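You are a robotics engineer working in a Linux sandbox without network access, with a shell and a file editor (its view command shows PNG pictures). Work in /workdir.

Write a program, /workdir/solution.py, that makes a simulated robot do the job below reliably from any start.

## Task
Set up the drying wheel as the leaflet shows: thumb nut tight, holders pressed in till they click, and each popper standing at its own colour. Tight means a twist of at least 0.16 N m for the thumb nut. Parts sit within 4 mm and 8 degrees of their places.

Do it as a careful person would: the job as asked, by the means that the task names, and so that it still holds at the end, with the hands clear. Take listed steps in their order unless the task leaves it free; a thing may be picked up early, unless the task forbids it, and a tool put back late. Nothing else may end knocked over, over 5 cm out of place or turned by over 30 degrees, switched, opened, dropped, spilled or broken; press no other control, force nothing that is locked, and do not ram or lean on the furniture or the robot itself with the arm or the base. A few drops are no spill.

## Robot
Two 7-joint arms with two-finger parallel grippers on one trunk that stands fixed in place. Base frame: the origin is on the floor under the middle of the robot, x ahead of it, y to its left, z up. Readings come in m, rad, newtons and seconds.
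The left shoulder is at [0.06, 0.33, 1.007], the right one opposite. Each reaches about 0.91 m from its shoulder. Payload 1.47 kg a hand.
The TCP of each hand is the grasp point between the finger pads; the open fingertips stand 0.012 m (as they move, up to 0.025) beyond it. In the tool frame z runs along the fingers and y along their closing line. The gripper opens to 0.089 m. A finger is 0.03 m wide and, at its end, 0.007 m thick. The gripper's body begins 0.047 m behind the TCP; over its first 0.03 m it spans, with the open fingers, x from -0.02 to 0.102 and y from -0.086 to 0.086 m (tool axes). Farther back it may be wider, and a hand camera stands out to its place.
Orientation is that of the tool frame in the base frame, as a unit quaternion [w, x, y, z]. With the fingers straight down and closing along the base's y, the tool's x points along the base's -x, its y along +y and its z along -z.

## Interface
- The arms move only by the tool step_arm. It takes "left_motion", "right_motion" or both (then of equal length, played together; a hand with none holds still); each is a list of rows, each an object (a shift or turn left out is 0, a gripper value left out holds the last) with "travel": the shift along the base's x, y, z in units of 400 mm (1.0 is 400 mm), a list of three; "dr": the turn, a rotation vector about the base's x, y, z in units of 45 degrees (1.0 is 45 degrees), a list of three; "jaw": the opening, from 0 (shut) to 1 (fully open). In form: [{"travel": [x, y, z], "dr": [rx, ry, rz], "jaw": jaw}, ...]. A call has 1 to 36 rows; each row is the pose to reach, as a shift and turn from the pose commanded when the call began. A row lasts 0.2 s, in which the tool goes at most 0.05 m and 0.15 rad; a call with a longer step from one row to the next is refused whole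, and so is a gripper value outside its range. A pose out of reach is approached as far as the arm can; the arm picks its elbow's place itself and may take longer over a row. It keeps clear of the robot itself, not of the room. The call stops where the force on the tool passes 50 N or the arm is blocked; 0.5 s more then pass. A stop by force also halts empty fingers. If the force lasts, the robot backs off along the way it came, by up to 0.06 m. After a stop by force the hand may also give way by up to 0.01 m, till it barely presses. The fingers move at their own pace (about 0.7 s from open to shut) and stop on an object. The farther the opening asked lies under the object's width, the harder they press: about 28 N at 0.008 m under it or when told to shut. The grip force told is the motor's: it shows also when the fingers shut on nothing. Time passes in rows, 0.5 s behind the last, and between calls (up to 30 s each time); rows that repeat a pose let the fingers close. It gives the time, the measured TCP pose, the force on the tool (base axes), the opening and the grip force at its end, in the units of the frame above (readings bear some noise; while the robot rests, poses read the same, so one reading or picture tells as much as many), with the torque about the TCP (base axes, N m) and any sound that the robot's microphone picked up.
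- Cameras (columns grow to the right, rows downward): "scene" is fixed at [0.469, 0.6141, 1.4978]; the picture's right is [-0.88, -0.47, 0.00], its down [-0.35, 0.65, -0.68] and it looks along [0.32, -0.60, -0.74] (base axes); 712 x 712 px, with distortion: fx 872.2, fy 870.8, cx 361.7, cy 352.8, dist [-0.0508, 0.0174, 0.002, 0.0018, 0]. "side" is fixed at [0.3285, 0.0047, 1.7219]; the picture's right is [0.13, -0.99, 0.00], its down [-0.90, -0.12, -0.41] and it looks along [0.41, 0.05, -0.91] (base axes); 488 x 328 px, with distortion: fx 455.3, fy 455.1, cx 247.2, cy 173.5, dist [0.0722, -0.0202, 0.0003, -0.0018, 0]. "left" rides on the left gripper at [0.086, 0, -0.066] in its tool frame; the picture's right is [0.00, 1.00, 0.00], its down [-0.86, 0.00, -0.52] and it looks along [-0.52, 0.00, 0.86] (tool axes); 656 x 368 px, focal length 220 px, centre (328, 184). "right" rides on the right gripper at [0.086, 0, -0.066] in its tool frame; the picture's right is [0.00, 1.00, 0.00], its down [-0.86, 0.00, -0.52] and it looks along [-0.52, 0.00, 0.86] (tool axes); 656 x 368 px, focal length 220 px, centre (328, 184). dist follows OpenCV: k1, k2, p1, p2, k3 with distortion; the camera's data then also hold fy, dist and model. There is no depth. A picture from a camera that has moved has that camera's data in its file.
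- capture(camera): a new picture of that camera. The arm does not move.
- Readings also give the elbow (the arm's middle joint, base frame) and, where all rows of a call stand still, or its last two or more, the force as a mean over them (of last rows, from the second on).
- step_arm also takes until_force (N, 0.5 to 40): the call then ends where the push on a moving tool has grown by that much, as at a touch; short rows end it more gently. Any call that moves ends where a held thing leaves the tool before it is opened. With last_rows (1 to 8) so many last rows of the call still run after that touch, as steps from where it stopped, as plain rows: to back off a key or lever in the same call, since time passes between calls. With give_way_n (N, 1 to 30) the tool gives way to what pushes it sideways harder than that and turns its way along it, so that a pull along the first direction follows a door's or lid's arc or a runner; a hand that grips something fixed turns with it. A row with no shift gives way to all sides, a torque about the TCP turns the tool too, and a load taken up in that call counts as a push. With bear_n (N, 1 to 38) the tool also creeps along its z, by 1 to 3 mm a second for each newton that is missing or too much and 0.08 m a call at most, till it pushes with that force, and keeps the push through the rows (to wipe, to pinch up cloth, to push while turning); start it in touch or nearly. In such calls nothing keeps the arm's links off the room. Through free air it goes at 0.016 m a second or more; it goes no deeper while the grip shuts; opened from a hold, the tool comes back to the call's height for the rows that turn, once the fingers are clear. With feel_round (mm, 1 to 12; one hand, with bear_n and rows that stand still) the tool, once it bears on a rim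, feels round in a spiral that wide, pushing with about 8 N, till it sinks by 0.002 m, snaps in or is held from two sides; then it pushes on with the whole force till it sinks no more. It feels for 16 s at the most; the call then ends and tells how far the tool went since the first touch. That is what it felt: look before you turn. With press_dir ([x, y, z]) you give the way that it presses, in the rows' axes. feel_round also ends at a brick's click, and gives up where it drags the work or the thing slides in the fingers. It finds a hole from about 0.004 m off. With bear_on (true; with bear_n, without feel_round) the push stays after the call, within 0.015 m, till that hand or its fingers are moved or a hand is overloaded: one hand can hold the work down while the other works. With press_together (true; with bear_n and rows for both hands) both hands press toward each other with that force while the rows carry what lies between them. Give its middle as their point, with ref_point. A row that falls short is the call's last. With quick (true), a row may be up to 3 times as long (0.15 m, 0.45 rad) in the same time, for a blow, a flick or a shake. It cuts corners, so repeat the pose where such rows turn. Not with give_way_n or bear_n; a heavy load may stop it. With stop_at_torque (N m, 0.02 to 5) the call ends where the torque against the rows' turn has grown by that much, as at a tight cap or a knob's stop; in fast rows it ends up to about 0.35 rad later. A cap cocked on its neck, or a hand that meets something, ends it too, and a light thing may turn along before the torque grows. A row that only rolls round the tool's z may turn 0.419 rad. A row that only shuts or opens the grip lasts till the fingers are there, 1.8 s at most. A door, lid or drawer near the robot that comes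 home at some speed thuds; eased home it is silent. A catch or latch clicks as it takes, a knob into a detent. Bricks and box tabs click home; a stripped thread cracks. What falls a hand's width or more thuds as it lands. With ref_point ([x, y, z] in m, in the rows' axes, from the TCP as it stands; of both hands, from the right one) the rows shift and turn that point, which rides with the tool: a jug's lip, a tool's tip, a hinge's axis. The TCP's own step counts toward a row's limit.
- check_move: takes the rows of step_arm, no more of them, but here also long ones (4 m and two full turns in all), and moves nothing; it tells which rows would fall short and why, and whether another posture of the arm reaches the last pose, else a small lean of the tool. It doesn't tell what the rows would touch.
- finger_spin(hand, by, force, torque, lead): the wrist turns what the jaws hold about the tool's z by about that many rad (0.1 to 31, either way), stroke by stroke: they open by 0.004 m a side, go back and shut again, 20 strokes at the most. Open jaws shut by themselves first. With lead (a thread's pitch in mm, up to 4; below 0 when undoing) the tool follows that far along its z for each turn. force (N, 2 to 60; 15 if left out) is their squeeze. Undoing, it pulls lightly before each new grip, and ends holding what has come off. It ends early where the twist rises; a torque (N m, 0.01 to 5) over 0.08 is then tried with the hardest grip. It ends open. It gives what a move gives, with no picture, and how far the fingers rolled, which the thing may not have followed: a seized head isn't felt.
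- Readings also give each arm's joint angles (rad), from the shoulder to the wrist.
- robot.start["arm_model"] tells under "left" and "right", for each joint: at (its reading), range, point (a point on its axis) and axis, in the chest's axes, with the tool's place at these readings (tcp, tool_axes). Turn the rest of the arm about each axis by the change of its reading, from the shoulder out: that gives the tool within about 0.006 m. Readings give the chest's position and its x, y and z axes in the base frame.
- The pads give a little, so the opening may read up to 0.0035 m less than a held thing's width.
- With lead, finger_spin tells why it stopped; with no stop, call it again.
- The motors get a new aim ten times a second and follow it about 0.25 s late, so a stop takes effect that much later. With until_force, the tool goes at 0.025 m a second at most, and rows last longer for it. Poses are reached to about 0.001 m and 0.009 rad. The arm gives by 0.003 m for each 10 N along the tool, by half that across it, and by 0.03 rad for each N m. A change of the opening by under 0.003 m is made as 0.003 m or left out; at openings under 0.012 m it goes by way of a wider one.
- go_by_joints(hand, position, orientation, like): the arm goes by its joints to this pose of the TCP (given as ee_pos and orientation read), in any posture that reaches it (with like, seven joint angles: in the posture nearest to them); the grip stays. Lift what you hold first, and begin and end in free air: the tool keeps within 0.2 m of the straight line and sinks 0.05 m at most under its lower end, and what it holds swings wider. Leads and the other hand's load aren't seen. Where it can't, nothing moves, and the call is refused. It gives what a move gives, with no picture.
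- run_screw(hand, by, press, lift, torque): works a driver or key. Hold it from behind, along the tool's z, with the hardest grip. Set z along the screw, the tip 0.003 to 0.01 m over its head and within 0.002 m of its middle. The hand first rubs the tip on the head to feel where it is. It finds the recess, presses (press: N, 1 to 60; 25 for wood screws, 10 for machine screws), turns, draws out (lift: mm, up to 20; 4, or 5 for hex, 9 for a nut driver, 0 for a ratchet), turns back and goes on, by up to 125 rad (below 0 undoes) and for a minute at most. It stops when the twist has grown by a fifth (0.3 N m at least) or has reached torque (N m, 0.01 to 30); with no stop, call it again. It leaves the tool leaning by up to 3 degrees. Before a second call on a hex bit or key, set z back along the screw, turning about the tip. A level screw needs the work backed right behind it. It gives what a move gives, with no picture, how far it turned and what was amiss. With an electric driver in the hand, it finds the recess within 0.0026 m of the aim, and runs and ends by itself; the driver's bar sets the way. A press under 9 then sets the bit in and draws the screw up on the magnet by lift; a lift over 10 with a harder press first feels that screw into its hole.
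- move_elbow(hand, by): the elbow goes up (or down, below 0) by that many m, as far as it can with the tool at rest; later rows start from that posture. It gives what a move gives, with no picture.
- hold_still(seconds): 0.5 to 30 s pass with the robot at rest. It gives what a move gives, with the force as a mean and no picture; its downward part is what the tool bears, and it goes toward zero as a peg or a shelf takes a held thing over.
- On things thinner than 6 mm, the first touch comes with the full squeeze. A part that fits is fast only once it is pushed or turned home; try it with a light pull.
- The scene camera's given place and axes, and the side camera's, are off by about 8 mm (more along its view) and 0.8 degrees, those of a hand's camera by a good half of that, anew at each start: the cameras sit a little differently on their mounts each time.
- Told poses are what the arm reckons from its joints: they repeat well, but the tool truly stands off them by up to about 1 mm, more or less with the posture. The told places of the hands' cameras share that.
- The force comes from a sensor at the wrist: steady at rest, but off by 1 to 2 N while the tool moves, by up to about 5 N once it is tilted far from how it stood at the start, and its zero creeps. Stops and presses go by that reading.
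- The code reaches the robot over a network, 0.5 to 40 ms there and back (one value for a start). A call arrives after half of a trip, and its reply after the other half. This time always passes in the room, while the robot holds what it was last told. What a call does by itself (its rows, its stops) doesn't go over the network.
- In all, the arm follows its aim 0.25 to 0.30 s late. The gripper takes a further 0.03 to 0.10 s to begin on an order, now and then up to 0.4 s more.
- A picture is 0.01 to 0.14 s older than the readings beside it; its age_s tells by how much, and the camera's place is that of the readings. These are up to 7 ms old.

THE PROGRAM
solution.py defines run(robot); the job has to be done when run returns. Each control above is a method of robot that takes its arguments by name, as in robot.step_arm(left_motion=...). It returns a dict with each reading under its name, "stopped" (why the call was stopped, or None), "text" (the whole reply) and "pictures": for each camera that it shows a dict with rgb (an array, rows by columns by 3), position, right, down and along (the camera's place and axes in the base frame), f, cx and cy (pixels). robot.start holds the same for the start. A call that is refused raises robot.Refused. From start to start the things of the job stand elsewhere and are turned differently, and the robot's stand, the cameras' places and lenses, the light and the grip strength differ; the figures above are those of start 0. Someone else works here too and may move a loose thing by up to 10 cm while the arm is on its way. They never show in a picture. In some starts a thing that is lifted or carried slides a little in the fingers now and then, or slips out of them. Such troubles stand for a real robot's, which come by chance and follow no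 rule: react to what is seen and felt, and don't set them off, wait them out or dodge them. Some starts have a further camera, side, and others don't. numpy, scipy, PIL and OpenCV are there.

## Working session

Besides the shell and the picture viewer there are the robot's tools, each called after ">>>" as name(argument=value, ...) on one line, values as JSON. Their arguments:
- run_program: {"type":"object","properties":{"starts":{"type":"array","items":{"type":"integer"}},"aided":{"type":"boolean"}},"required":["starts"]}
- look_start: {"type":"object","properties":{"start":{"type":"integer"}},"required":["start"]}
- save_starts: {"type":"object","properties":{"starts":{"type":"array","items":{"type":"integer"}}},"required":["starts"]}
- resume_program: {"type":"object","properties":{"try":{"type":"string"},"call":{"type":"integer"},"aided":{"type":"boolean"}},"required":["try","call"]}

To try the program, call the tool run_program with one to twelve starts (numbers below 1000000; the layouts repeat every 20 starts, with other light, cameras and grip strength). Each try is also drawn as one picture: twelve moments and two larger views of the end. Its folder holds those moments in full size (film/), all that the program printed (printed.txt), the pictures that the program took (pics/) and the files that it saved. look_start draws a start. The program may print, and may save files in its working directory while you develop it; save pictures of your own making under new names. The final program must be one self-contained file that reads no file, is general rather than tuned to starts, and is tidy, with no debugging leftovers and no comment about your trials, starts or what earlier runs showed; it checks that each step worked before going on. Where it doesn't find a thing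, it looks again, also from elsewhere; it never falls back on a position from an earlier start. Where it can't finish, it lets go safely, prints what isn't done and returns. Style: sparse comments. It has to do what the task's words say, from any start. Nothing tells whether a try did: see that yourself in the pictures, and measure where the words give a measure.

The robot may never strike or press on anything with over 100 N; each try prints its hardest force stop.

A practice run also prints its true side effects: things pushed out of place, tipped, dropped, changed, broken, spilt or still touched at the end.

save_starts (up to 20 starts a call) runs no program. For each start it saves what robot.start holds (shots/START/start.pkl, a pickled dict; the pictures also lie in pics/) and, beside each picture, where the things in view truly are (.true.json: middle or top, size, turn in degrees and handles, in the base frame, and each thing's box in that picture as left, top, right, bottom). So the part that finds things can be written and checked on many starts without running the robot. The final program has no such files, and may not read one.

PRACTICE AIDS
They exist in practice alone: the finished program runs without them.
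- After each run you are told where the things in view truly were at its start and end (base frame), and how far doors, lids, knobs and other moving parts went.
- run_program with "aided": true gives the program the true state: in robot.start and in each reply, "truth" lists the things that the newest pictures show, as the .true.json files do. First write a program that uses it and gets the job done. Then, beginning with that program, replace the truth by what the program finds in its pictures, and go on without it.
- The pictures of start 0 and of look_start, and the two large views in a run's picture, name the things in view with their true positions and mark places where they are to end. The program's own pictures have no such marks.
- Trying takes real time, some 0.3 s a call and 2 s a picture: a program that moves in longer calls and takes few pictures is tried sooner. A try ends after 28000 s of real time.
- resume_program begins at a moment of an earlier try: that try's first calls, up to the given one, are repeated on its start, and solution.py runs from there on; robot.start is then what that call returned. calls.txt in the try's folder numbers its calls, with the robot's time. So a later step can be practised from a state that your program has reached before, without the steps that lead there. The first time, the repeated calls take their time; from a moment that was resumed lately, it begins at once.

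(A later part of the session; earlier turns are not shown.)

```bash
cd /workdir; sed -n 311,600p dev/p3_job.py
```

```text
        if met < 0.35:
            return None
        popper.pose = pose
        return (pose.at - foot.at) * (1, 1, 0)

    # ---- picking and placing

    def fence(self):
        """Points round the kit that stand for whatever is beside it."""
        around = np.vstack([circle((x, y, self.mat), 0.055, 12) for x, y in self.kit])
        corners = around[ConvexHull(around[:, :2]).vertices]
        posts = np.vstack([np.linspace(a, b, int(apart(a, b) / 0.012) + 2)
                           for a, b in zip(corners, np.roll(corners, 1, 0))])
        return np.vstack([posts + z * UP for z in (0.06, 0.08, 0.1)])

    def obstacles(self, part):
        return np.vstack([self.racks + self.mat * UP, *(other.cloud() for other in self.others(part))])

    def crowding(self, part, point, inner, depth, least=0.001):
        """A function that rates how near a hand comes to other things while it has the part at this point.
        It leaves out what lies within inner of the point, or more than depth under it."""
        clouds = []
        for points in (self.obstacles(part), self.fence()):
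            off = np.linalg.norm(points[:, :2] - point[:2], axis=1)
            clouds.append(points[(off > inner) & (off < 0.16) & (points[:, 2] > point[2] - depth)])

        def rate(tool, gap):
            kit, fence = (clearance(tool, gap, points) for points in clouds)
            if kit < least:
                return np.inf
            return 200 * max(0.012 - kit, 0) + 2000 * max(0.001 - kit, 0) + 60 * max(0.008 - fence, 0)
        return rate

    def plan(self, part, place, hands=None):
        """The cost, hand, lean and heads at both ends of the best way to take a part to its place."""
        shape, best = part.shape, (np.inf,)
        ends = (part.pose.at, place.at)
        crowding = [self.crowding(part, end, shape.width / 2, shape.dip) for end in ends]
        heads = np.radians(np.arange(-120, 121, 10))
        for hand, lean in product(hands or self.hands, np.radians(np.arange(0, 33, 4))):
            grip = grip_on(shape, lean)
            bite_lost = 0.015 * np.sin(lean) / (shape.crown + shape.dip)
            tools = [upright(end, hand.bearing(end)) * grip for end in ends]
            if bite_lost > 0.5 or min(hand.spare_reach(tool) for tool in tools) < 0:
                continue
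            height = self.passing_height(*tools, part, grip.inverse())

            def cost(k, head):
                tool, swing = upright(ends[k], head) * grip, abs(head - hand.bearing(ends[k]))
                spare = min(hand.spare_reach(tool), hand.spare_reach(tool.shifted((height - tool.at[2]) * UP)))
                if spare < 0.004 or swing > 2.3:
                    return np.inf
                return crowding[k](tool, shape.width + OPENING) + 50 * max(0.025 - spare, 0) + 0.1 * swing

            first = hand.bearing(ends[0]) + heads
            second = first + wrap(place.yaw - part.pose.yaw) if shape is WHEEL else hand.bearing(ends[1]) + heads
            picks, puts = (np.array([cost(k, head) for head in row]) for k, row in enumerate((first, second)))
            i, j = [(picks + puts).argmin()] * 2 if shape is WHEEL else (picks.argmin(), puts.argmin())
            total = picks[i] + puts[j] + lean + 3 * bite_lost + 0.3 * (hand is not self.busy)
            if total < best[0]:
                best = (total, hand, lean, first[i], second[j])
        return best

    def take(self, part, place, hands=None):
        """Pick up a part for this place. Gives the hand and the yaw at which to put the part there."""
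        shape = part.shape
        for _ in range(8):
            if part.lost:
                self.locate(part)
            cost, *way = self.plan(part, place, hands) if part.pose.tilt < 0.15 else (np.inf,)
            if not np.isfinite(cost) and shape is WHEEL:
                raise Trouble('the wheel is out of reach')
            if not np.isfinite(cost):
                self.set_right(part)
                continue
            hand, lean, head, last_head = way
            self.use(hand)
            grip, planned = grip_on(shape, lean), part.pose
            above = (shape.crown + shape.dip + 0.012) * UP
            self.travel(hand, upright(part.pose.at + above, head) * grip, shape.width + OPENING)
            part.lost = not self.follow(hand.look(), part)
            if part.lost or apart(planned.at, part.pose.at) > 0.008:
                continue
            hand.go(upright(part.pose.at + above, head) * grip, exact=True)
            if hand.move(upright(part.pose.at, head) * grip, stride=0.005, settle=2, until_force=6):
                raise Trouble('the fingers met something beside the %s' % shape.name)
            part.lost = not self.follow(hand.look(), part, (0.002, 0.0005))
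            if part.lost:
                continue
            hand.jaws(0)
            if abs(hand.gap - shape.width + 0.001) > 0.003:
                hand.jaws(shape.width + OPENING)
                continue
            if shape is not WHEEL:
                part.pose = upright(part.pose.at, head)
            part.home = part.pose
            hand.hold(part)
            hand.grip.at[1] = 0
            hand.move(hand.tool.shifted(0.025 * UP), stride=0.008)
            return hand, place.yaw if shape is WHEEL else last_head
        raise Trouble('the %s could not be gripped' % shape.name)

    def hover(self, hand, place, height, follow_base, aside=0.0):
        """Bring the load over its place. One picture shows both the load and the base that it goes on."""
        def over(shift=0.0):
            return hand.placing(place().shifted(height * UP - shift * level(place().yaw)))

        self.travel(hand, over(aside))
        for _ in range(3):
            view = hand.look()
            self.follow_load(hand, view)
            follow_base(view)
            if np.linalg.norm(over(aside).at - hand.tool.at) < 0.003:
                return hand.go(over(), exact=True)
            hand.go(over(aside))
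        raise Trouble('the %s does not come to rest over its place' % hand.load.shape.name)

    def touch_down(self, hand, place, force, stride=0.0016, **options):
        """Lower the load until it touches. Gives how far it then stands above its place."""
        down = (place.at[2] - hand.load.pose.at[2] - 0.004) * UP
        hand.move(hand.tool.shifted(down), stride=stride, settle=2, until_force=force, **options)
        return hand.load.pose.at[2] - place.at[2]

    def insert(self, hand, place, near, **options):
        """Lower a small load to within near of its place, tapping round for the hole if need be."""
        above = self.touch_down(hand, place, 3, **options)
        middle = hand.tool.shifted(0.002 * UP)
        for offset in [np.zeros(3), *np.vstack([circle((0, 0, 0), 0.0009 * k, 2 + 4 * k) for k in (1, 2, 3)])]:
            if above < near:
                break
            hand.go(hand.tool.shifted(0.002 * UP))
            hand.go(Pose(np.append(middle.at[:2], hand.tool.at[2]) + offset, middle.turn), exact=True)
            above = self.touch_down(hand, place, 2.5, 0.001, **options)
        if not -0.004 < above < near:
            raise Trouble('the %s does not go into its place' % hand.load.shape.name)
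        return above

    def leave(self, hand):
        """Let go of the load and rise clear of it."""
        shape = hand.load.shape
        hand.release(shape.width + OPENING)
        hand.go(hand.tool.shifted((shape.crown + shape.dip + 0.012) * UP))

    def put_back(self, hand):
        """Set the load down where it was picked up, or else on a free spot, or else straight under the hand."""
        part = hand.load
        places = [self.resting_place(hand, part, hand.grip, lean, self.free_spots(part))
                  for lean in PLACING_LEANS
                  if abs(Pose(UP, attitude(0, lean) * hand.grip.turn).tilt - np.pi / 2) < 0.09]
        for place in filter(None, [part.home, *places[:1]]):
            try:
                return self.set_down(hand, place)
            except (Trouble, self.robot.Refused):
                if not hand.load:
                    return
        hand.move(hand.tool.shifted((self.mat - hand.tool.at[2]) * UP), stride=0.005, until_force=3)
        part.lost = True
        self.leave(hand)

    # ---- parts that have fallen over or lie in a tight place

    def free_spots(self, part):
        """Places on the mat, within the kit as it was laid out, that have room round them."""
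        grid = np.array(list(product(*map(np.arange, self.kit.min(0), self.kit.max(0), (0.025, 0.025)), [self.mat])))
        taken = self.obstacles(part)
        return [spot for spot in grid
                if self.within_kit(spot) and np.hypot(*(taken - spot).T[:2]).min() > 0.04 + part.shape.length / 3]

    def can_stand_up(self, pose, points):
        """Whether a hand can grip a part that lies so in the way that lets it be turned upright."""
        tool = Pose(pose.at + 0.012 * UP, attitude(pose.heading, PLACING_LEANS[0]))
        return any(hand.spare_reach(tool) > 0.03 and abs(wrap(pose.heading - hand.bearing(tool.at))) < 2.2
                   for hand in self.hands) and clearance(tool, 0.045, points) > 0.012

    def resting_place(self, hand, part, grip, lean, spots):
        """The best pose in which a hand with this grip and lean can leave the part on a spot, or None."""
        best, points, gap = (np.inf, None), self.obstacles(part), part.shape.width + OPENING
        for spot, swing in product(spots, np.radians(np.arange(-80, 81, 20))):
            turned = Part(part.shape, Pose(np.zeros(3), attitude(hand.bearing(spot) + swing, lean) * grip.turn))
            pose = turned.pose.shifted(spot - np.append(turned.middle[:2], turned.foot))
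            tool = pose * grip.inverse()
            cost = abs(swing) * (0.2 + abs(lean)) + 3 * min(apart(spot, other.shoulder) for other in self.hands)
            if cost < best[0] and pose.tilt > 0.1 and not self.can_stand_up(pose, points):
                cost += 3
            spare = min(hand.spare_reach(tool), hand.spare_reach(tool.shifted(0.08 * UP)))
            fall = max(spot[2] + 0.001 - lowest(tool, gap), 0)
            if cost < best[0] and spare > 0.01 and fall < 0.008:
                cost += 100 * max(0.02 - (room := clearance(tool, gap, points)), 0)
                best = (cost, pose) if room > 0.005 and cost < best[0] else best
        return best[1]

    def way_out(self, part):
        """The level shift that brings a part out from under the wheel."""
        hull, hub, shift = np.vstack(part.hulls()), self.wheel.pose.at, np.zeros(3)
        outward = (part.middle - hub) * (1, 1, 0) / apart(part.middle, hub)
        while hull[:, 2].max() < hub[2] and np.hypot(*(hull + shift - hub).T[:2]).min() < WHEEL_RADIUS + 0.004:
            shift = shift + 0.004 * outward
        return shift

    def odd_picks(self, part):
        """Ways to lift a part as it lies."""
        rate, out = self.crowding(part, part.middle, 0, 0.03, -0.003), self.way_out(part)
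        for flaw, tool, grip, width in odd_grips(part):
            if np.isinf(rate(tool, width + 0.005)):
                continue
            near = (tool * Pose(-0.03 * UP)).shifted(out)
            path = [tool, tool * Pose(-0.015 * UP), tool.shifted(out), near, near.shifted(0.03 * UP)]
            flaw += 2 * sum(np.linalg.norm(tool.at - miss.at) < 0.01 for miss in part.misses)
            for hand, slack in product(self.hands, (OPENING, 0.01, 0.005)):
                swing = abs(wrap(hand.angles(tool)[0] - hand.bearing(tool.at)))
                spare = min(hand.spare_reach(pose) for pose in path)
                if spare > 0.004 and swing < 3:
                    cost = flaw + 0.5 * max(rate(pose, width + slack) for pose in [*path, near.shifted(0.06 * UP)])
                    cost += 0.2 * swing + 50 * max(0.025 - spare, 0) + 80 * (OPENING - slack)
                    if np.isfinite(cost):
                        yield Pick(cost + 0.3 * (hand is not self.busy), hand, tool, grip, width, width + slack)

    def plan_regrip(self, part):
        """The best pick, with the pose in which to leave the part: upright if that can be done, else lying."""
        ways = []
        for pick, lean in product(self.odd_picks(part), PLACING_LEANS):
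            tilt = Pose(UP, attitude(0, lean) * pick.grip.turn).tilt
            if tilt < 0.05 or abs(tilt - np.pi / 2) < 0.2:
                detour = (tilt > 0.05) * (5 + 10 * abs(tilt - np.pi / 2))
                ways.append((pick.cost + abs(lean) + detour, pick, lean, tilt < 0.05))
        spots = self.free_spots(part)
        holders = [holder.pose.at - PEG_DEPTH * UP for seat, holder in self.seated.items() if seat not in self.standing]
        for _, pick, lean, stands in sorted(ways, key=lambda way: way[0])[:300]:
            place = self.resting_place(pick.hand, part, pick.grip, lean,
                                       holders if stands and part.shape is POPPER else spots)
            if place:
                return pick, place
        raise Trouble('a %s cannot be gripped where it lies' % part.shape.name)

    def set_right(self, part):
        """Pick up a part that cannot be taken as it lies, and set it down in a better way."""
        (_, hand, tool, grip, width, gap), place = self.plan_regrip(part)
        self.use(hand)
        seat, out, back = part.pose.inverse() * tool, self.way_out(part), Pose(-0.03 * UP)
        self.travel(hand, (tool * back).shifted(out), gap)
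        part.lost = not self.follow(hand.look(), part, (0.002, 0.001, 0.02, 0.04))
        if part.lost or np.linalg.norm(part.pose(seat.at) - tool.at) > 0.005:
            return
        tool = part.pose * seat
        hand.go(tool * back, exact=True, stride=0.005, until_force=6)
        if hand.move(tool, stride=0.005, settle=2, until_force=4):
            hand.move(hand.tool * Pose(-0.0015 * UP), settle=1)
        if np.linalg.norm(tool.at - hand.tool.at) < 0.006:
            hand.jaws(0)
        if abs(hand.gap - width + 0.001) > 0.003:
            hand.jaws(gap)
            hand.move(tool * back, stride=0.008)
            hand.move((tool * back).shifted(out))
            part.misses.append(tool)
            part.lost = True
            return
        part.pose, part.home = hand.tool * grip, None
        hand.hold(part)
        for goal in (tool.shifted(0.003 * UP), tool.shifted(0.003 * UP + out), (tool * back).shifted(out)):
            hand.move(goal, stride=0.005)
        if part.shape is POPPER and place.tilt < 0.05:
            seat = min(self.seated, key=lambda seat: apart(self.seated[seat].pose.at, place.at))
            self.put_popper(hand, seat, place.yaw)
        else:
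            self.set_down(hand, place)

    def set_down(self, hand, place):
        part = hand.load
        self.hover(hand, lambda: place, 0.015, lambda view: None)
        self.insert(hand, place, 0.005 if place is part.home else 0.01)
        self.leave(hand)
        part.pose = place

    def attempt(self, step, *arguments):
        """Do a step, starting it afresh when something goes wrong."""
        for tries_left in range(ATTEMPTS, 0, -1):
            try:
                if self.busy and self.busy.load:
                    self.put_back(self.busy)
                return step(*arguments)
            except (Trouble, self.robot.Refused):
                if tries_left == 1:
                    raise
```

```bash
cd /workdir; cat dev/p4_steps.py; cat dev/spy.py; cat dev/exp3.py
```

```text
    # ---- the leaflet's steps

    def survey(self):
        self.mounted = []
        self.meet_wheel()
        self.take_stock({MOTOR: 1, COLLAR: 1, HOLDER: 6, NUT: 1, POPPER: 6})
        self.motor, = self.spares(MOTOR)
        self.mounted.append(self.motor)
        self.kit = np.array([part.pose.at[:2] for part in self.parts])
        self.racks = np.vstack([rack_between(a, b) for shape in RACKS for a, b in combinations(self.spares(shape), 2)
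                                if apart(a.pose.at, b.pose.at) < 0.062] + [np.zeros((0, 3))])
        poppers = self.spares(POPPER)
        costs = [[unlike(ring, popper.colour) for popper in poppers] for ring in self.ring_colours]
        self.popper_for = [poppers[k] for k in linear_sum_assignment(costs)[1]]

    def on_wheel(self, point, yaw=0.0):
        return standing(self.wheel.pose, point, yaw)

    def let_go_at(self, hand, place, spread=(0.002, 0.002)):
        """Leave the load at its place and see that it stays there."""
        part = hand.load
        self.leave(hand)
        part.lost = not self.follow(hand.look(), part, spread)
        off = part.pose.at - place.at
        if part.lost or np.hypot(*off[:2]) > 0.004 or abs(off[2]) > 0.006 or part.pose.tilt > 0.06:
            raise Trouble('the %s does not sit in its place' % part.shape.name)

    def mount_wheel(self):
        self.measure_motor(self.busy)
        place = self.motor.pose.shifted(DISC_HEIGHT * UP)
        hand, _ = self.take(self.wheel, place)
        self.hover(hand, lambda: place, SHAFT_HEIGHT + 0.008, lambda view: None)
        if self.touch_down(hand, place, 6, give_way_n=2) > 0.004:
            hand.feel_round(8)
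        if not -0.003 < self.wheel.pose.at[2] - place.at[2] < 0.004:
            raise Trouble('the wheel does not go down over the shaft and pin')
        self.let_go_at(hand, place, (0.003, 0.003, 0.02, 0.05))
        self.mounted.append(self.wheel)

    def mount_collar(self):
        collar, = self.spares(COLLAR)
        point = (HUB_HEIGHT + COLLAR.length) * UP
        hand, yaw = self.take(collar, self.on_wheel(point))
        self.hover(hand, lambda: self.on_wheel(point, yaw), 0.023, self.follow_wheel)
        self.insert(hand, self.on_wheel(point), 0.004, give_way_n=2)
        self.let_go_at(hand, self.on_wheel(point))
        self.mounted.append(collar)

    def start_nut(self):
        nut, = self.spares(NUT)
        point = (SHAFT_HEIGHT - DISC_HEIGHT + NUT.length - 0.001) * UP
        hand = min(self.hands, key=lambda hand: apart(hand.shoulder, self.wheel.pose.at))
        hand, yaw = self.take(nut, self.on_wheel(point), [hand])
        self.hover(hand, lambda: self.on_wheel(point, yaw), 0.007, self.follow_wheel)
        self.insert(hand, self.on_wheel(point), 0.005)
        self.let_go_at(hand, self.on_wheel(point))
        self.mounted.append(nut)

    def tighten_nut(self):
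        hand, nut = self.busy, self.mounted[-1]
        middle = np.append((nut.pose.at + self.wheel.pose.at)[:2] / 2, nut.pose.at[2])
        tool = upright(middle, hand.bearing(middle)) * grip_on(NUT, 0)
        self.travel(hand, tool.shifted(0.024 * UP), NUT.width + OPENING)
        hand.go(tool, exact=True)
        for _ in range(5):
            reply = self.robot.finger_spin(hand=hand.side, by=31, force=15, torque=TWIST, lead=THREAD_PITCH_MM)
            if hand.read(reply)['stopped']:
                break
        hand.jaws(NUT.width + OPENING)
        hand.go(hand.tool.shifted(0.03 * UP))
        view = hand.look()
        self.follow_wheel(view)
        tight = self.on_wheel((HUB_HEIGHT + COLLAR.length + NUT.length) * UP)
        nut.pose = tight.shifted(0.003 * UP)
        if not self.follow(view, nut, (0.001, 0.005)) or np.linalg.norm(nut.pose.at - tight.at) > 0.004:
            raise Trouble('the thumb nut is not down on the collar')
        if 'rose to the torque' not in reply['text']:
            raise Trouble('the thumb nut is not tight')

    def seat_holder(self, seat):
        point = SEATS[seat] + HOLDER_BODY * UP
        holder = min(self.spares(HOLDER),
                     key=lambda part: (part.tries > 2, -part.tries, self.plan(part, self.on_wheel(point))[0]))
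        holder.tries += 1
        hand, yaw = self.take(holder, self.on_wheel(point))
        self.hover(hand, lambda: self.on_wheel(point, yaw), 0.013, self.follow_wheel)
        hand.clicked = False
        above = self.insert(hand, self.on_wheel(point), 0.0105)
        hand.press(20, hand.tool.at[2] - above - 0.005)
        if hand.clicked:
            self.centre_wheel(hand, seat)
        self.leave(hand)
        self.follow_wheel(hand.look())
        holder.pose = self.on_wheel(point)
        self.press_home(hand, holder)
        self.mounted.append(holder)
        self.seated[seat] = holder

    def press_home(self, hand, holder):
        """Press on a holder with the edge of the fingertips until it has clicked and sits flat."""
        gap, (head, lean, _) = 0.006, hand.angles(hand.tool)
        turn = attitude(head, max(lean, 0.2))
        tool = Pose(holder.pose.at - turn.apply((-0.015, 0, fingertip(gap))), turn)
        hand.go(tool.shifted(0.011 * UP), gap, exact=True)
        if hand.move(tool.shifted(-0.005 * UP), stride=0.0016, settle=2, until_force=3) and not hand.clicked:
            hand.press(45, tool.at[2] - 0.007)
        clicked, hand.clicked = hand.clicked, False
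        if clicked:
            hand.press(18, tool.at[2] - 0.005)
        for _ in range(2):
            hand.move(tool.shifted(0.02 * UP), stride=0.005, settle=1)
        if not clicked:
            raise Trouble('a holder does not click')

    def centre_wheel(self, hand, seat):
        """With a seated holder in hand, turn the wheel to the middle of its play on the pin."""
        spoke, wanted = hand.load.pose.at - self.wheel.pose.at, self.motor.pose.turn.apply(SEATS[seat])
        angle = np.clip(wrap(np.arctan2(*wanted[1::-1]) - np.arctan2(*spoke[1::-1])), -0.08, 0.08)
        if abs(angle) > 0.012:
            hand.nudge(angle * np.cross(UP, spoke), angle * UP)

    def popper_place(self, seat, yaw=0.0):
        return upright(self.seated[seat].pose.at + (POPPER.length - PEG_DEPTH) * UP, yaw)

    def put_popper(self, hand, seat, yaw):
        def follow_base(view):
            self.follow_wheel(view)
            self.follow(view, self.seated[seat], (0.001, 0.0003))

        self.hover(hand, lambda: self.popper_place(seat, yaw), 0.025, follow_base, 0.012)
        self.insert(hand, self.popper_place(seat), 0.006)
        self.leave(hand)

    def stand_popper(self, seat):
        popper = self.popper_for[seat]
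        hand, yaw = self.take(popper, self.popper_place(seat))
        self.put_popper(hand, seat, yaw)
        view = hand.look()
        self.follow_wheel(view)
        if self.follow_popper(view, seat) is None:
            popper.lost = True
            raise Trouble('a popper does not stand in its holder')
        self.mounted.append(popper)
        self.standing[seat] = popper

    def cage(self, seat, off):
        """The hand and tool pose at which the fingers close along a popper's lean."""
        popper, top = self.standing[seat], self.popper_place(seat)
        rate, ways = self.crowding(popper, popper.pose.at, POPPER.width / 2, POPPER.dip), []
        for hand, side, skew, lean in product(self.hands, (-1, 1), (0, -0.2, 0.2, -0.4, 0.4), np.arange(0, 0.6, 0.07)):
            head = np.arctan2(off[1], off[0]) + side * np.pi / 2 + skew
            tool = upright(top.at + 0.016 * UP - 0.1 * off, head) * grip_on(POPPER, lean)
            swing = abs(wrap(head - hand.bearing(top.at)))
            if hand.spare_reach(tool.shifted(0.035 * UP)) > 0.005 and swing < 2.3:
                cost = rate(tool, POPPER.width + OPENING) + lean + 0.1 * swing + 3 * abs(skew)
                ways.append((cost + (hand is not self.busy), hand, tool))
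        if not any(np.isfinite(way[0]) for way in ways):
            raise Trouble('a leaning popper is out of reach')
        return min(ways, key=lambda way: way[0])[1:]

    def straighten(self, hand, tool):
        """Close the fingers round a leaning popper, short of a grip, so that it rocks upright."""
        self.travel(hand, tool.shifted(0.035 * UP), POPPER.width + 0.026)
        hand.go(tool, exact=True)
        for slack in (0.0145, 0.0105, 0.0065, 0.0025):
            hand.jaws(POPPER.width + slack)
        self.robot.hold_still(seconds=1.5)
        hand.jaws(POPPER.width + 0.026)
        hand.go(tool.shifted(0.035 * UP))

    def inspect(self):
        """Look the wheel over from above, and straighten the poppers that lean."""
        for _ in range(8):
            for seat in set(self.seated) - set(self.standing):
                self.stand_popper(seat)
            view = self.look_down(self.busy, self.wheel.pose.at, 0.24)
            self.follow_wheel(view)
            offs = {seat: self.follow_popper(view, seat) for seat in self.standing}
            for seat in [seat for seat, off in offs.items() if off is None]:
                self.popper_for[seat].lost = True
                self.mounted.remove(self.standing.pop(seat))
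            if len(self.standing) < len(self.seated):
                continue
            cages = [self.cage(seat, off) for seat, off in offs.items() if np.linalg.norm(off) > 0.0035]
            if not cages:
                return
            if all(hand is not self.busy for hand, _ in cages):
                self.use(cages[0][0])
                continue
            for hand, tool in cages:
                if hand is self.busy:
                    self.straighten(hand, tool)
        raise Trouble('a popper keeps leaning in its holder')

    def fill_seats(self, step):
        """Do a step at each seat, the far ones first. One that fails waits till the others have made room."""
        later = []
        for seat in sorted(range(6), key=lambda seat: -self.wheel.pose(SEATS[seat])[0]):
            try:
                self.attempt(step, seat)
            except Trouble:
                if later:
                    raise
                later.append(seat)
        for seat in later:
            self.attempt(step, seat)

    def work(self):
        for step in (self.survey, self.mount_wheel, self.mount_collar, self.start_nut, self.tighten_nut):
            self.attempt(step)
        self.fill_seats(self.seat_holder)
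        self.fill_seats(self.stand_popper)
        self.attempt(self.inspect)

    def undone(self):
        shapes = [part.shape for part in self.mounted]
        counts = [(WHEEL, 1), (COLLAR, 1), (NUT, 1), (HOLDER, 6), (POPPER, 6)]
        return ['%d %s' % (count - shapes.count(shape), shape.name) for shape, count in counts
                if shapes.count(shape) < count]

    def withdraw(self):
        """Set down what is still held and take the hands away."""
        if self.busy and self.busy.load:
            self.put_back(self.busy)
        if self.busy and self.mat is not None:
            self.park(self.busy)
            for hand in self.hands:
                hand.go(hand.tool.shifted(-0.12 * level(hand.bearing(hand.tool.at))))


def run(robot):
    job = Job(robot)
    try:
        job.work()
        print('Done.')
    except (Trouble, robot.Refused) as trouble:
        print('Not done: %s. Not yet fitted: %s.' % (trouble, ', '.join(job.undone()) or 'nothing'))
    try:
        job.withdraw()
    except (Trouble, robot.Refused) as trouble:
        print('The hand could not be taken away: %s.' % trouble)
# dev only: logs calls, replays them offline
import pickle, re, sys
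np.set_printoptions(precision=4, suppress=True, linewidth=200)
import builtins
_log = []
def print(*a, **k):
    if not _log: _log.append(open('log.txt', 'w'))
    builtins.print(*a, **k, file=_log[0], flush=True)
    if a and str(a[0]).startswith(('!!!', 'Not done', 'Done')): builtins.print(*a, **k)
class Spy:
    def __init__(s, robot):
        s.r = robot; s.start = robot.start; s.Refused = robot.Refused; s.n = 0; s.truth = robot.start.get('truth')
        s.f = open('spy.pkl', 'wb'); pickle.dump(('start', {}, robot.start), s.f); s.last = None
    def __getattr__(s, name):
        def call(**kw):
            o = getattr(s.r, name)(**kw); s.n += 1
            pickle.dump((name, kw, o), s.f); s.f.flush()
            if o.get('truth'): s.truth = o['truth']
            if name == 'capture': return o
            h = kw.get('hand') or ('left' if 'left_motion' in kw else 'right')
            opts = {k: v for k, v in kw.items() if 'motion' not in k and k != 'press_dir'}
            extra = [l[:200] for l in o['text'].split('\n') if not l.startswith(('t:', 'left_', 'right_', 'chest', 'right joints allow', 'left joints allow')) and l != o['stopped']]
            if set(opts) - {'until_force'} or extra or o['stopped']:
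                print('  #%d' % s.n, h[0], o['t'], opts, o[h + '_ee_pos'], 'F', o[h + '_contact_force'], 'M', o[h + '_moment'], 'gap', o[h + '_finger_gap'], re.sub(r'stopped in row (\d+).*as much as was asked.*', r'TOUCH \1', o['stopped'] or '')[:200], extra or '')
            return o
        return call
def mm(v): return np.round(np.array(v) * 1000, 1).tolist()
def deg(v): return np.round(np.degrees(v), 1).tolist()
def wrapm(cls, name, after):
    f = getattr(cls, name)
    def g(self, *a, **k):
        pre = after(self, a, None, True)
        r = f(self, *a, **k); after(self, a, (r, pre), False); return r
    setattr(cls, name, g)
def _follow(job, a, r, pre):
    if pre: return a[1].pose
    p = a[1].pose; print('  #%d follow' % job.robot.n, a[1].shape.name, r[0], 'met %.2f' % LAST[0], mm(p.at), 'd', mm(p.at - r[1].at), 'yaw', deg(p.yaw), 'tilt', deg(p.tilt))
def _load(job, a, r, pre):
    h = a[0]
    if pre: return h.grip
    t = min(job.robot.truth or [], key=lambda t: np.linalg.norm(np.array(t['centre']) - h.load.pose.at), default=None)
    mid = h.load.pose((0, 0, (h.load.shape.crown + (0.006 if h.load.shape is POPPER else 0) - h.load.shape.length) / 2))
    print('  #%d load' % job.robot.n, h.load.shape.name, 'met %.2f' % LAST[0], 'd(tool)', mm(h.grip.at - r[1].at), 'rot', deg((h.grip.turn * r[1].turn.inv()).as_rotvec()), 'gap', h.gap, t and ('ERR', mm(mid - t['centre']), t['tilt']))
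def _plan(job, a, r, pre):
    if not pre and sys._getframe(2).f_code.co_name == 'take': print('PLAN', a[0].shape.name, mm(a[0].pose.at), '->', mm(a[1].at), 'cost %.2f' % r[0][0], r[0][1:] and r[0][1].side, deg(r[0][2:]))
def _stock(job, a, r, pre):
    if not pre: print('STOCK mat', mm(job.mat), [(p.shape.name[:6], np.round(p.pose.at * 1000).astype(int).tolist()) for p in job.parts])
def _cal(job, a, r, pre):
    if not pre: print('CAL', a[0].side, mm(a[0].mount.at), deg(a[0].mount.turn.as_rotvec()), 'wheel', mm(job.wheel.pose.at), deg(job.wheel.pose.yaw), 'white', a[0].white)
def _lower(job, a, r, pre):
    if not pre: print('  lower ->', mm(r[0]))
def _pop(job, a, r, pre):
    if not pre: print('  #%d lean' % job.robot.n, a[1], None if r[0] is None else mm(r[0][:2]))
def pp(shape, p): return '%s tilt %.0f head %.0f' % (mm(p(shape.middle)), np.degrees(p.tilt), np.degrees(p.heading))
def _regrip(job, a, r, pre):
    if pre: return
    k, place = r[0]; sh = a[0].shape
    print('REGRIP', sh.name, pp(sh, a[0].pose), '| cost %.1f' % k.cost, k.hand.side, deg(k.hand.angles(k.tool)), 'gap', mm(k.gap), 'mid', mm(k.grip(sh.middle)), '->', pp(sh, place), deg(k.hand.angles(place * k.grip.inverse())))
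def _locate(job, a, r, pre):
    if pre: return print('LOCATE', a[0].shape.name, 'call', job.robot.n)
    print('  located', pp(a[0].shape, a[0].pose), 'call', job.robot.n)
    if job.robot.truth:
        t = min(job.robot.truth, key=lambda t: np.linalg.norm(np.array(t['centre']) - a[0].middle)); print('    true', t['name'], mm(t['centre']), t['tilt'])
def _spot(job, a, r, pre):
    if not pre and r[0][1] is not None: print('  spot %.1f' % r[0][0], pp(a[1].shape, r[0][1]))
LAST = [0]
_track = track
def track(*a, **k):
    r = _track(*a, **k); LAST[0] = r[1]; return r
_best = best_track
def best_track(*a, **k):
    r = _best(*a, **k); LAST[0] = r[1]; return r
for n, f in (('follow', _follow), ('follow_load', _load), ('plan', _plan), ('take_stock', _stock), ('calibrate', _cal), ('touch_down', _lower), ('follow_popper', _pop), ('plan_regrip', _regrip), ('locate', _locate), ('spot', _spot)):
    if hasattr(Job, n): wrapm(Job, n, f)
def save_job(job, name):
    P = lambda p: (p.at, p.turn.as_quat())
    ix = job.parts.index
    st = dict(mat=job.mat, parts=[(p.shape.name, P(p.pose), p.colour) for p in job.parts], rings=job.ring_colours, kit=job.kit, racks=job.racks,
              mounted=[ix(p) for p in job.mounted], seated={k: ix(p) for k, p in job.seated.items()}, standing={k: ix(p) for k, p in job.standing.items()},
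              busy=job.hands.index(job.busy), pf=[ix(p) if p in job.parts else None for p in job.popper_for], hands=[(P(h.mount), h.white, h.mat) for h in job.hands], extra=[(p.lost, p.home and P(p.home)) for p in job.parts])
    if name == 'survey':
        pickle.dump([dict(v.__dict__, rgb=v.rgb.astype(np.float16), told=None) for v in job.first_views], open('views.pkl', 'wb'))
    st['views'] = getattr(job, 'views_from', None)
    pickle.dump(st, open(name + '.job', 'wb')); print('SAVED', name, 'call', job.robot.n)
def load_job(robot, path):
    st = pickle.load(open(path, 'rb')); Q = lambda p: Pose(p[0], Rot.from_quat(p[1]))
    job = Job(robot); S = {s.name: s for s in (MOTOR, WHEEL, COLLAR, NUT, HOLDER, POPPER)}
    job.mat, job.ring_colours, job.kit = st['mat'], st['rings'], st['kit']
    job.parts = [Part(S[n], Q(p), c) for n, p, c in st['parts']]
    for p, (lost, home) in zip(job.parts, st.get('extra', [])): p.lost, p.home = lost, home and Q(home)
    job.mounted = [job.parts[i] for i in st['mounted']]
    job.seated = {k: job.parts[i] for k, i in st['seated'].items()}; job.standing = {k: job.parts[i] for k, i in st['standing'].items()}
    job.wheel, job.motor = [next(p for p in job.parts if p.shape is s) for s in (WHEEL, MOTOR)]
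    job.busy = job.hands[st['busy']]
    job.popper_for = [None if i is None else job.parts[i] for i in st.get('pf', [])]
    for h, (m, w, c) in zip(job.hands, st['hands']): h.mount, h.white, h.mat = Q(m), w, (job.mat if c is True else c or None)
    job.views_from = st.get('views') or path.rsplit('/', 1)[0]
    job.first_views = []
    if 'racks' in st:
        job.racks = st['racks']
        for d in pickle.load(open(job.views_from + '/views.pkl', 'rb')):
            v = View.__new__(View); v.__dict__.update(d); v.rgb = v.rgb.astype(np.float32); job.first_views.append(v)
    else:
        sys.path.insert(0, '/workdir/tmp'); import oldviews
        o = oldviews.survey(job.views_from.rsplit('/', 1)[1]); first = [Part(S[n], Q(p), c) for n, p, c in o['st']['parts']]
        for v in o['views']:
            m, white, _ = o['st']['hands'][v['side'] == 'left']; w, x, y, z = v['q']; tool = Pose(np.array(v['pos']), Rot.from_quat([x, y, z, w]))
            job.first_views.append(View(v['pic'], Q(m), white, [tool(h) for h in finger_hulls(v['gap'])]).past(first, 0))
        job.kit = np.array([p.pose.at[:2] for p in first])
        job.racks = np.vstack([rack_between(a, b) for sh in RACKS for a, b in combinations([p for p in first if p.shape is sh], 2) if apart(a.pose.at, b.pose.at) < 0.062])
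    return job
def truth(job, names, cam='scene'):
    o = job.robot.capture(camera=cam)
    print("  TRUTH", [(t["name"][-3:], *np.round(np.array(t["centre"]) * 1000).astype(int).tolist(), int(t["yaw"]), t["tilt"]) for t in o.get('truth') or [] if any(n in t['name'] for n in names.split()) and (t['name'] not in ('popper', 'lure holder') or t['centre'][1] < 0.12)])
VERBOSE = True
# practice drops: open the fingers somewhere on the next level carry
SLIP = {'armed': None}
_play = Hand.play
def play(hand, rows, **options):
    far = np.linalg.norm(rows[-1].get('travel', [0, 0, 0])[:2]) * 0.4
    if SLIP['armed'] is not None and hand.load and far > 0.05:
        i = int(SLIP['armed'] * (len(rows) - 1)); SLIP['armed'] = None
        rows = [dict(r) for r in rows[:i + 3]]
        for r in rows[i:]: r['jaw'] = (hand.load.shape.width + 0.012) / FULL_GAP
        print('!!! practice drop of', hand.load.shape.name, 'call', hand.robot.n)
        hand.robot.step_arm(**{hand.side + '_motion': rows})
        rows, options = [{'jaw': 0}] * 2, {}
    return _play(hand, rows, **options)
Hand.play = play
_attempt = Job.attempt
def attempt(job, step, *a):
    def logged(*a):
        print('===', step.__name__, *a, 'call', job.robot.n)
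        try: return step(*a)
        except (Trouble, job.robot.Refused) as e:
            print('!!! Trouble:', e, 'call', job.robot.n)
            if job.robot.truth: truth(job, 'wheel collar nut holder popper', job.busy.side)
            if job.popper_for: save_job(job, 'trouble%d' % job.robot.n)
            raise
    r = _attempt(job, logged, *a)
    if job.popper_for: save_job(job, step.__name__ + ''.join(map(str, a)))
    return r
Job.attempt = attempt
_run = run
def run(robot):
    _run(Spy(robot))
```

```bash
cd /workdir; ls runs | tail -20; cat tmp/t64.py; cat tmp/dl.py; cat tmp/t48.py; cat tmp/mk6.py; cat dev/exp6.py; cat tmp/ed.py; cat tmp/replay.py; nproc; free -g; df -h /workdir | tail -1
```

```text
039_start34
039_start35
039_start36
039_start37
039_start38
039_start39
039_start40
039_start41
039_start42
039_start43
040_start32
040_start33
040_start40
040_start43
041_start43
042_start43
043_start40
044_start32
045_start40
046_start43
import pickle, numpy as np, glob
from scipy.spatial.transform import Rotation as Rot
np.set_printoptions(precision=2, suppress=True, linewidth=200)
R={}
for p in sorted(glob.glob('runs/038*/spy.pkl')+glob.glob('runs/040*/spy.pkl')):
    f=open(p,'rb'); prev=None; last=None
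    while True:
        try: name,kw,o=pickle.load(f)
        except Exception: break
        if name=='capture': continue
        if name=='step_arm' and 'left_motion' in kw and prev is not None:
            rows=kw['left_motion']; tr=np.array(rows[-1].get('travel',[0,0,0]))*400; dr=Rot.from_rotvec(np.array(rows[-1].get('dr',[0,0,0]))*np.pi/4)
            Q=lambda o:Rot.from_quat(np.roll(o['left_orientation'],-1))
            d=(np.array(o['left_ee_pos'])-prev['left_ee_pos'])*1000-tr
            r=np.degrees((Q(o)*(dr*Q(prev)).inv()).as_rotvec())
            n=np.linalg.norm(tr)
            kind='touch' if kw.get('until_force') in (3,2.5) else 'jaw' if 'travel' not in rows[-1] else 'other' if o['stopped'] or abs(o['left_contact_force'][2])>2 or abs(prev['left_contact_force'][2])>2 or 'bear_n' in kw else 'tiny' if n<1 else 'small' if n<4 else 'slow' if 'until_force' in kw else 'long'
            R.setdefault(kind,[]).append(np.r_[d[:2],r[:2]])
            if last is not None: R.setdefault((last[0],kind),[]).append(np.r_[last[1],d[:2],r[:2]])
            last=(kind,np.r_[d[:2],r[:2]])
        else: last=None
        prev=o
for k,v in R.items():
    v=np.array(v)
    if len(v)<40 or 'other' in k: continue
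    if isinstance(k,str): print(k,len(v),'std',v.std(0),'mean',v.mean(0))
    else: print(k,len(v),'corr',np.array([np.corrcoef(v[:,i],v[:,i+4])[0,1] for i in range(4)]))
import sys,pickle,numpy as np,cv2,time,glob
G={}; exec(''.join(open(f).read() for f in sorted(glob.glob('/workdir/dev/p[0-9]_*.py'))),G)
globals().update({k:v for k,v in G.items() if not k.startswith('__')})
np.set_printoptions(precision=1,suppress=True,linewidth=200)
D=pickle.load(open('/workdir/tmp/drops.pkl','rb'))
S={s.name:s for s in (MOTOR,WHEEL,COLLAR,NUT,HOLDER,POPPER)}; Q=lambda p:Pose(p[0],Rot.from_quat(p[1]))
def views_of(d):
    out=[]
    for v in d['views']:
        m,white,_=d['st']['hands'][v['side']=='left']; w,x,y,z=v['q']; tool=Pose(np.array(v['pos']),Rot.from_quat([x,y,z,w]))
        out.append(View(v['pic'],Q(m),white,[tool(h) for h in finger_hulls(v['gap'])]))
    return out
def parts_of(d): return [Part(S[n],Q(p),c) for n,p,c in d['st']['parts']]
def show(v): return np.clip((v.rgb/255)**0.7*255,0,255).astype(np.uint8)
O=pickle.load(open('/workdir/tmp/old.pkl','rb'))
class FakeRobot:
    start=pickle.load(open('/workdir/shots/1/start.pkl','rb')); Refused=KeyError
def job_of(d):
    job=Job(FakeRobot()); o=O[d['run'][-2:]]; first=parts_of(o)
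    job.mat=d['st']['mat']; job.parts=parts_of(d); job.wheel=[p for p in job.parts if p.shape is WHEEL][0]; job.motor=[p for p in job.parts if p.shape is MOTOR][0]
    job.first_views=[v.past(first,0) for v in views_of(o)]; job.kit=np.array([p.pose.at[:2] for p in first])
    job.racks=np.vstack([rack_between(a,b) for sh in RACKS for a,b in combinations([p for p in first if p.shape is sh],2) if apart(a.pose.at,b.pose.at)<0.062])
    job.popper_for=[p for p in first if p.shape is POPPER]; job.busy=job.hands[d['st']['busy']]
    job.mounted=[job.parts[i] for i in d['st']['mounted']]; job.seated={k:job.parts[i] for k,i in d['st']['seated'].items()}; job.standing={k:job.parts[i] for k,i in d['st']['standing'].items()}
    return job
exec(open('/workdir/tmp/dl.py').read())
# synthetic poppers in the lane, with k poppers already on the wheel
G2=dict(G); src=open('/workdir/dev/spy.py').read(); G['pickle']=pickle; G['sys']=sys
exec(src[src.index('def save_job'):src.index('def truth')],G)
def job_at(name): return G['load_job'](FakeRobot(),'/workdir/runs/026_start23/%s.job'%name)
names=['seat_holder0','stand_popper3','stand_popper2','stand_popper4','stand_popper1','stand_popper5']; order=[3,2,4,1,5,0]
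if __name__=='__main__':
  jobs={k:job_at(names[k]) for k in (0,2,5)}
  for x,y,h in [(0.7175,0.0975,174),(0.6848,0.1294,175),(0.68,0.093,0),(0.69,0.131,0),(0.75,0.131,180),(0.76,0.131,0),(0.66,0.093,180),(0.745,0.03,90),(0.745,0.03,-90),(0.70,0.2,90),(0.776,0.2,-90),(0.62,0.2,90)][int(sys.argv[1])::2]:
    for k,job in jobs.items():
        part=job.popper_for[order[k]]; part.pose=POPPER.posed((x,y,job.mat+0.0095),np.radians(86),np.radians(h)); t0=time.time()
        s='(%.0f %.0f) head %d, %d standing: '%(x*1e3,y*1e3,h,k)
        try:
            (c,hand,tool,grip,width,gap),place=job.plan_regrip(part)
            s+='%.1f %s pick %s w %.0f gap %.0f at %.0f -> %s tilt %.0f head %.0f tool %s'%(c,hand.side,np.degrees(hand.angles(tool)).round(),width*1e3,gap*1e3,1000*grip.inverse()((0,0,0.017))[2],(place(POPPER.middle)*1000).round(),np.degrees(place.tilt),np.degrees(place.heading),np.degrees(hand.angles(place*grip.inverse())).round())
        except Trouble as e: s+='NONE (%d picks)'%len(list(job.odd_picks(part)))
        print(s,'%.0fs'%(time.time()-t0),flush=True)
# usage: mk6.py RUN:JOB:SEED:STEPS:PDROP ...
import sys,re,os
C={}
for a in sys.argv[1:]:
    run,job,seed,steps,p=a.split(':')
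    n=int(re.findall(r'SAVED %s call (\d+)'%job,open('/workdir/runs/%s/log.txt'%run).read())[-1])
    L=[l.split() for l in open('/workdir/runs/%s/calls.txt'%run) if l[0].isdigit()]
    off=int(os.environ.get('OFF',0)); t=float(next(l[1] for l in L if int(l[0])==n+off)); C[t]=(run,job,int(seed),int(steps),float(p)); print(run,'call',n+off,'t',t)
open('/tmp/params.py','w').write('CASES = %r\n%s\n'%(C,os.environ.get('EXTRA','')))
os.system('cd /workdir; ./build.sh dev/spy.py /tmp/params.py dev/exp6.py')
def run(robot):
    o = robot.hold_still(seconds=0.5)
    RUN, JOB, SEED, STEPS, PDROP = CASES[min(CASES, key=lambda t: abs(t - robot.start['t']))]
    robot.start = {**pickle.load(open('/workdir/shots/1/start.pkl','rb')), **o}
    job = load_job(Spy(robot), '/workdir/runs/%s/%s.job' % (RUN, JOB))
    if 'PREP' in globals(): PREP(job, RUN)
    rng = np.random.default_rng(SEED)
    shapes = [p.shape for p in job.mounted]
    seats = sorted(range(6), key=lambda seat: -job.wheel.pose(SEATS[seat])[0])
    todo = [(job.mount_wheel,)] * (WHEEL not in shapes) + [(job.mount_collar,)] * (COLLAR not in shapes) + [(job.start_nut,), (job.tighten_nut,)] * (NUT not in shapes)
    todo += [(job.seat_holder, s) for s in seats if s not in job.seated] + [(job.stand_popper, s) for s in seats if s not in job.standing] + [(job.inspect,)]
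    for step in todo[:STEPS]:
        SLIP['armed'] = rng.random() * 0.9 if rng.random() < PDROP and step[0] not in (job.tighten_nut, job.inspect) else None
        t0 = job.robot.n
        try:
            job.attempt(*step); print('!!! ok', step[0].__name__, step[1:], 'calls', t0, job.robot.n)
        except (Trouble, robot.Refused) as t:
            print('!!! FAILED', step[0].__name__, step[1:], t)
            if step[0] != job.stand_popper: break
    job.withdraw()
def sub(path, start, end, new):
    s=open(path).read(); a=s.index(start); b=s.index(end, a) if end else len(s)
    open(path,'w').write(s[:a]+new+s[b:])
def rep(path, old, new):
    s=open(path).read(); assert s.count(old)==1,(path,old,s.count(old)); open(path,'w').write(s.replace(old,new))
V,H,J,S=['/workdir/dev/p%s.py'%n for n in ('1_vision','2_hand','3_job','4_steps')]
import sys,os,io,contextlib,pickle; sys.path[:0]=['/workdir/tmp']
from spylog import calls
class Stop(BaseException): pass
class Replay:
    class Refused(Exception): pass
    def __init__(s,run,upto): s.c=calls(run); s.start=s.c[0][2]; s.i=0; s.upto=upto
    def __getattr__(s,name):
        def f(**kw):
            if s.i>=s.upto or s.i+1>=len(s.c): raise Stop()
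            s.i+=1; n,k,o=s.c[s.i]; assert n==name,(s.i,n,name); return o
        return f
def replay(run,upto):
    """runs that try's own program up to a call; gives its globals, the job and the frames' locals"""
    G={'__name__':'x'}; exec(compile(open(f'/workdir/runs/{run}/solution.py').read(),'sol','exec'),G)
    os.makedirs('/tmp/rp',exist_ok=True); cwd=os.getcwd(); os.chdir('/tmp/rp')
    r=Replay(run,upto); L={}
    try:
        with contextlib.redirect_stdout(io.StringIO()): G['run'](r)
    except Stop as e:
        tb=e.__traceback__
        while tb: L[tb.tb_frame.f_code.co_name]=tb.tb_frame.f_locals; tb=tb.tb_next
    os.chdir(cwd)
    return G,L['run']['job'],L,r
2
               total        used        free      shared  buff/cache   available
Mem:               3           0           3           0           0           3
Swap:              0           0           0
/dev/vda        252G  7.5G   74G  10% /
```

```bash
cd /workdir; ls -ld --time-style=full-iso runs/03[89]* runs/04* | awk '{print $6,$7,$9}' | cut -c1-19,30-; for r in runs/04[1-6]*; do echo "== $r"; ls $r | tr '\n' ' '; echo; wc -l $r/calls.txt $r/solution.py 2>/dev/null | head -2; cat $r/printed.txt | head -8; done; ls -l --time-style=full-iso solution.py dev/*.py | awk '{print $5,$6,$7,$8}'; ls -lt --time-style=full-iso tmp | head -8
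```

```text
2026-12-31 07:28:39 runs/038_start26
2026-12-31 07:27:03 runs/038_start27
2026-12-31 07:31:49 runs/038_start28
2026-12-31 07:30:21 runs/038_start29
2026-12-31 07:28:37 runs/038_start30
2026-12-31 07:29:10 runs/038_start31
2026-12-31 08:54:44 runs/039_start32
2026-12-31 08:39:14 runs/039_start33
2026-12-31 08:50:49 runs/039_start34
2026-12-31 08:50:35 runs/039_start35
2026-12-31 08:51:52 runs/039_start36
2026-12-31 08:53:17 runs/039_start37
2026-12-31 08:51:18 runs/039_start38
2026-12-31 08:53:13 runs/039_start39
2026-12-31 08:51:44 runs/039_start40
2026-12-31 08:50:36 runs/039_start41
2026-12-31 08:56:26 runs/039_start42
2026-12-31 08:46:33 runs/039_start43
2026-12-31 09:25:56 runs/040_start32
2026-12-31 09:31:18 runs/040_start33
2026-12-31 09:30:45 runs/040_start40
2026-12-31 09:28:40 runs/040_start43
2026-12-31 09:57:49 runs/041_start43
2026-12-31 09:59:22 runs/042_start43
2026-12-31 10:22:28 runs/043_start40
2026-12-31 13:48:45 runs/044_start32
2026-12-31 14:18:18 runs/045_start40
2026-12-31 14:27:38 runs/046_start43
== runs/041_start43
calls.txt film film.png pics printed.txt solution.py 
 141 runs/041_start43/calls.txt
   9 runs/041_start43/solution.py
360.1 [0.7309, 0.0572, 0.8574] [0.004, 0.998, -0.017, 0.065] [0.4, 0.3, 0.8] [-0.01, 0.03, 0.01] 0.018 stopped in row 8 (left hand): the force on the tool changed by as much as was asked; the commanded pose now lies on the row's line, as far along as the tool got
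   drying wheel [0.676, 0.025, 0.823] -90.0 1
   lure holder [0.732, 0.057, 0.833] -89.0 5
   drying wheel [0.676, 0.025, 0.823] -90.0 1
   lure holder [0.732, 0.057, 0.833] -89.0 5
== runs/042_start43
calls.txt film film.png pics printed.txt solution.py 
 149 runs/042_start43/calls.txt
   9 runs/042_start43/solution.py
370.7 [0.7322, 0.0577, 0.8565] [0.002, 0.998, -0.02, 0.065] [0.1, 0.4, -0.3] [-0.05, 0.0, -0.01] 0.018 None
   drying wheel [0.676, 0.025, 0.823] -89.0 0
   lure holder [0.733, 0.057, 0.833] -89.0 12
   drying wheel [0.676, 0.025, 0.823] -89.0 0
   lure holder [0.733, 0.057, 0.833] -89.0 12
== runs/043_start40
calls.txt film film.png pics printed.txt solution.py 
  505 runs/043_start40/calls.txt
    9 runs/043_start40/solution.py
847.7 [0.6099, 0.0032, 1.0342] [0.044, 0.898, -0.428, 0.092] [0.2, -0.1, 0.5] [0.02, 0.04, 0.01] 0.0206 None
   drying wheel [0.676, 0.025, 0.823] -89.0 0
   popper [0.612, 0.001, 0.968] 70.0 0
   drying wheel [0.676, 0.025, 0.823] -89.0 0
   popper [0.612, 0.001, 0.968] 70.0 0
== runs/044_start32
calls.txt film film.png printed.txt solution.py 
  541 runs/044_start32/calls.txt
   12 runs/044_start32/solution.py
t: 899.4
left_ee_pos: [0.6808, -0.0619, 0.9261]
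left_orientation: [0.019, 0.928, -0.369, 0.056]
left_contact_force: [-0.4, -0.9, -0.4]
left_moment: [0.13, -0.07, 0.0]
left_finger_gap: 0.0274
left_finger_force: 0.2
left_joint angles: [0.475, 1.131, 0.356, 0.459, -0.314, 1.457, -0.127]
== runs/045_start40
calls.txt film film.png printed.txt solution.py 
  528 runs/045_start40/calls.txt
   12 runs/045_start40/solution.py
t: 890.9
left_ee_pos: [0.7547, 0.2107, 0.9695]
left_orientation: [-0.031, 0.864, 0.499, 0.062]
left_contact_force: [0.1, 0.2, 0.6]
left_moment: [-0.05, 0.01, 0.01]
left_finger_gap: 0.0395
left_finger_force: 0.0
left_joint angles: [0.246, 1.058, -0.134, 0.435, -0.01, 1.599, 1.229]
== runs/046_start43
calls.txt film film.png printed.txt solution.py 
 139 runs/046_start43/calls.txt
  12 runs/046_start43/solution.py
t: 358.0
left_ee_pos: [0.7306, 0.0572, 0.8644]
left_orientation: [0.005, 0.998, -0.017, 0.065]
left_contact_force: [-0.1, 0.4, -0.1]
left_moment: [-0.05, -0.01, -0.01]
left_finger_gap: 0.018
left_finger_force: 27.7
left_joint angles: [0.394, 0.951, 0.009, 0.941, -0.052, 1.127, 0.384]
3440 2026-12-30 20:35:46.164766764 +0000
2244 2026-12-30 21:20:10.163498486 +0000
2285 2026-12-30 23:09:24.945027027 +0000
48 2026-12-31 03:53:53.864186931 +0000
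1421 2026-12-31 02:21:44.283922582 +0000
1626 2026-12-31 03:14:18.999401851 +0000
1304 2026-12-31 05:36:15.432480536 +0000
24291 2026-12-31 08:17:24.343345785 +0000
11275 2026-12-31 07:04:55.358875423 +0000
31513 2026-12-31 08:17:18.079208431 +0000
11508 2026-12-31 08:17:18.079321211 +0000
9525 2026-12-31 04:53:23.268566199 +0000
3264 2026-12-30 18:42:09.518926225 +0000
78587 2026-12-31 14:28:11.980841009 +0000
total 504948
-rw-r--r-- 1 agent agent      1668 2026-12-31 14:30:20.464999455 +0000 t64.py
-rw-r--r-- 1 agent agent   3855797 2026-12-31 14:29:37.234010423 +0000 sheet.png
-rw-r--r-- 1 agent agent      1558 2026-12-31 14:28:46.866406432 +0000 t63.py
-rw-r--r-- 1 agent agent       717 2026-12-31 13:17:20.697803110 +0000 probe.py
-rw-r--r-- 1 agent agent   3357875 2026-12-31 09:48:14.125060421 +0000 sheet43.png
-rw-r--r-- 1 agent agent   2720394 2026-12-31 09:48:13.855899030 +0000 sheet40.png
-rw-r--r-- 1 agent agent      1162 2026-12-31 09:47:36.061201485 +0000 t62.py
```

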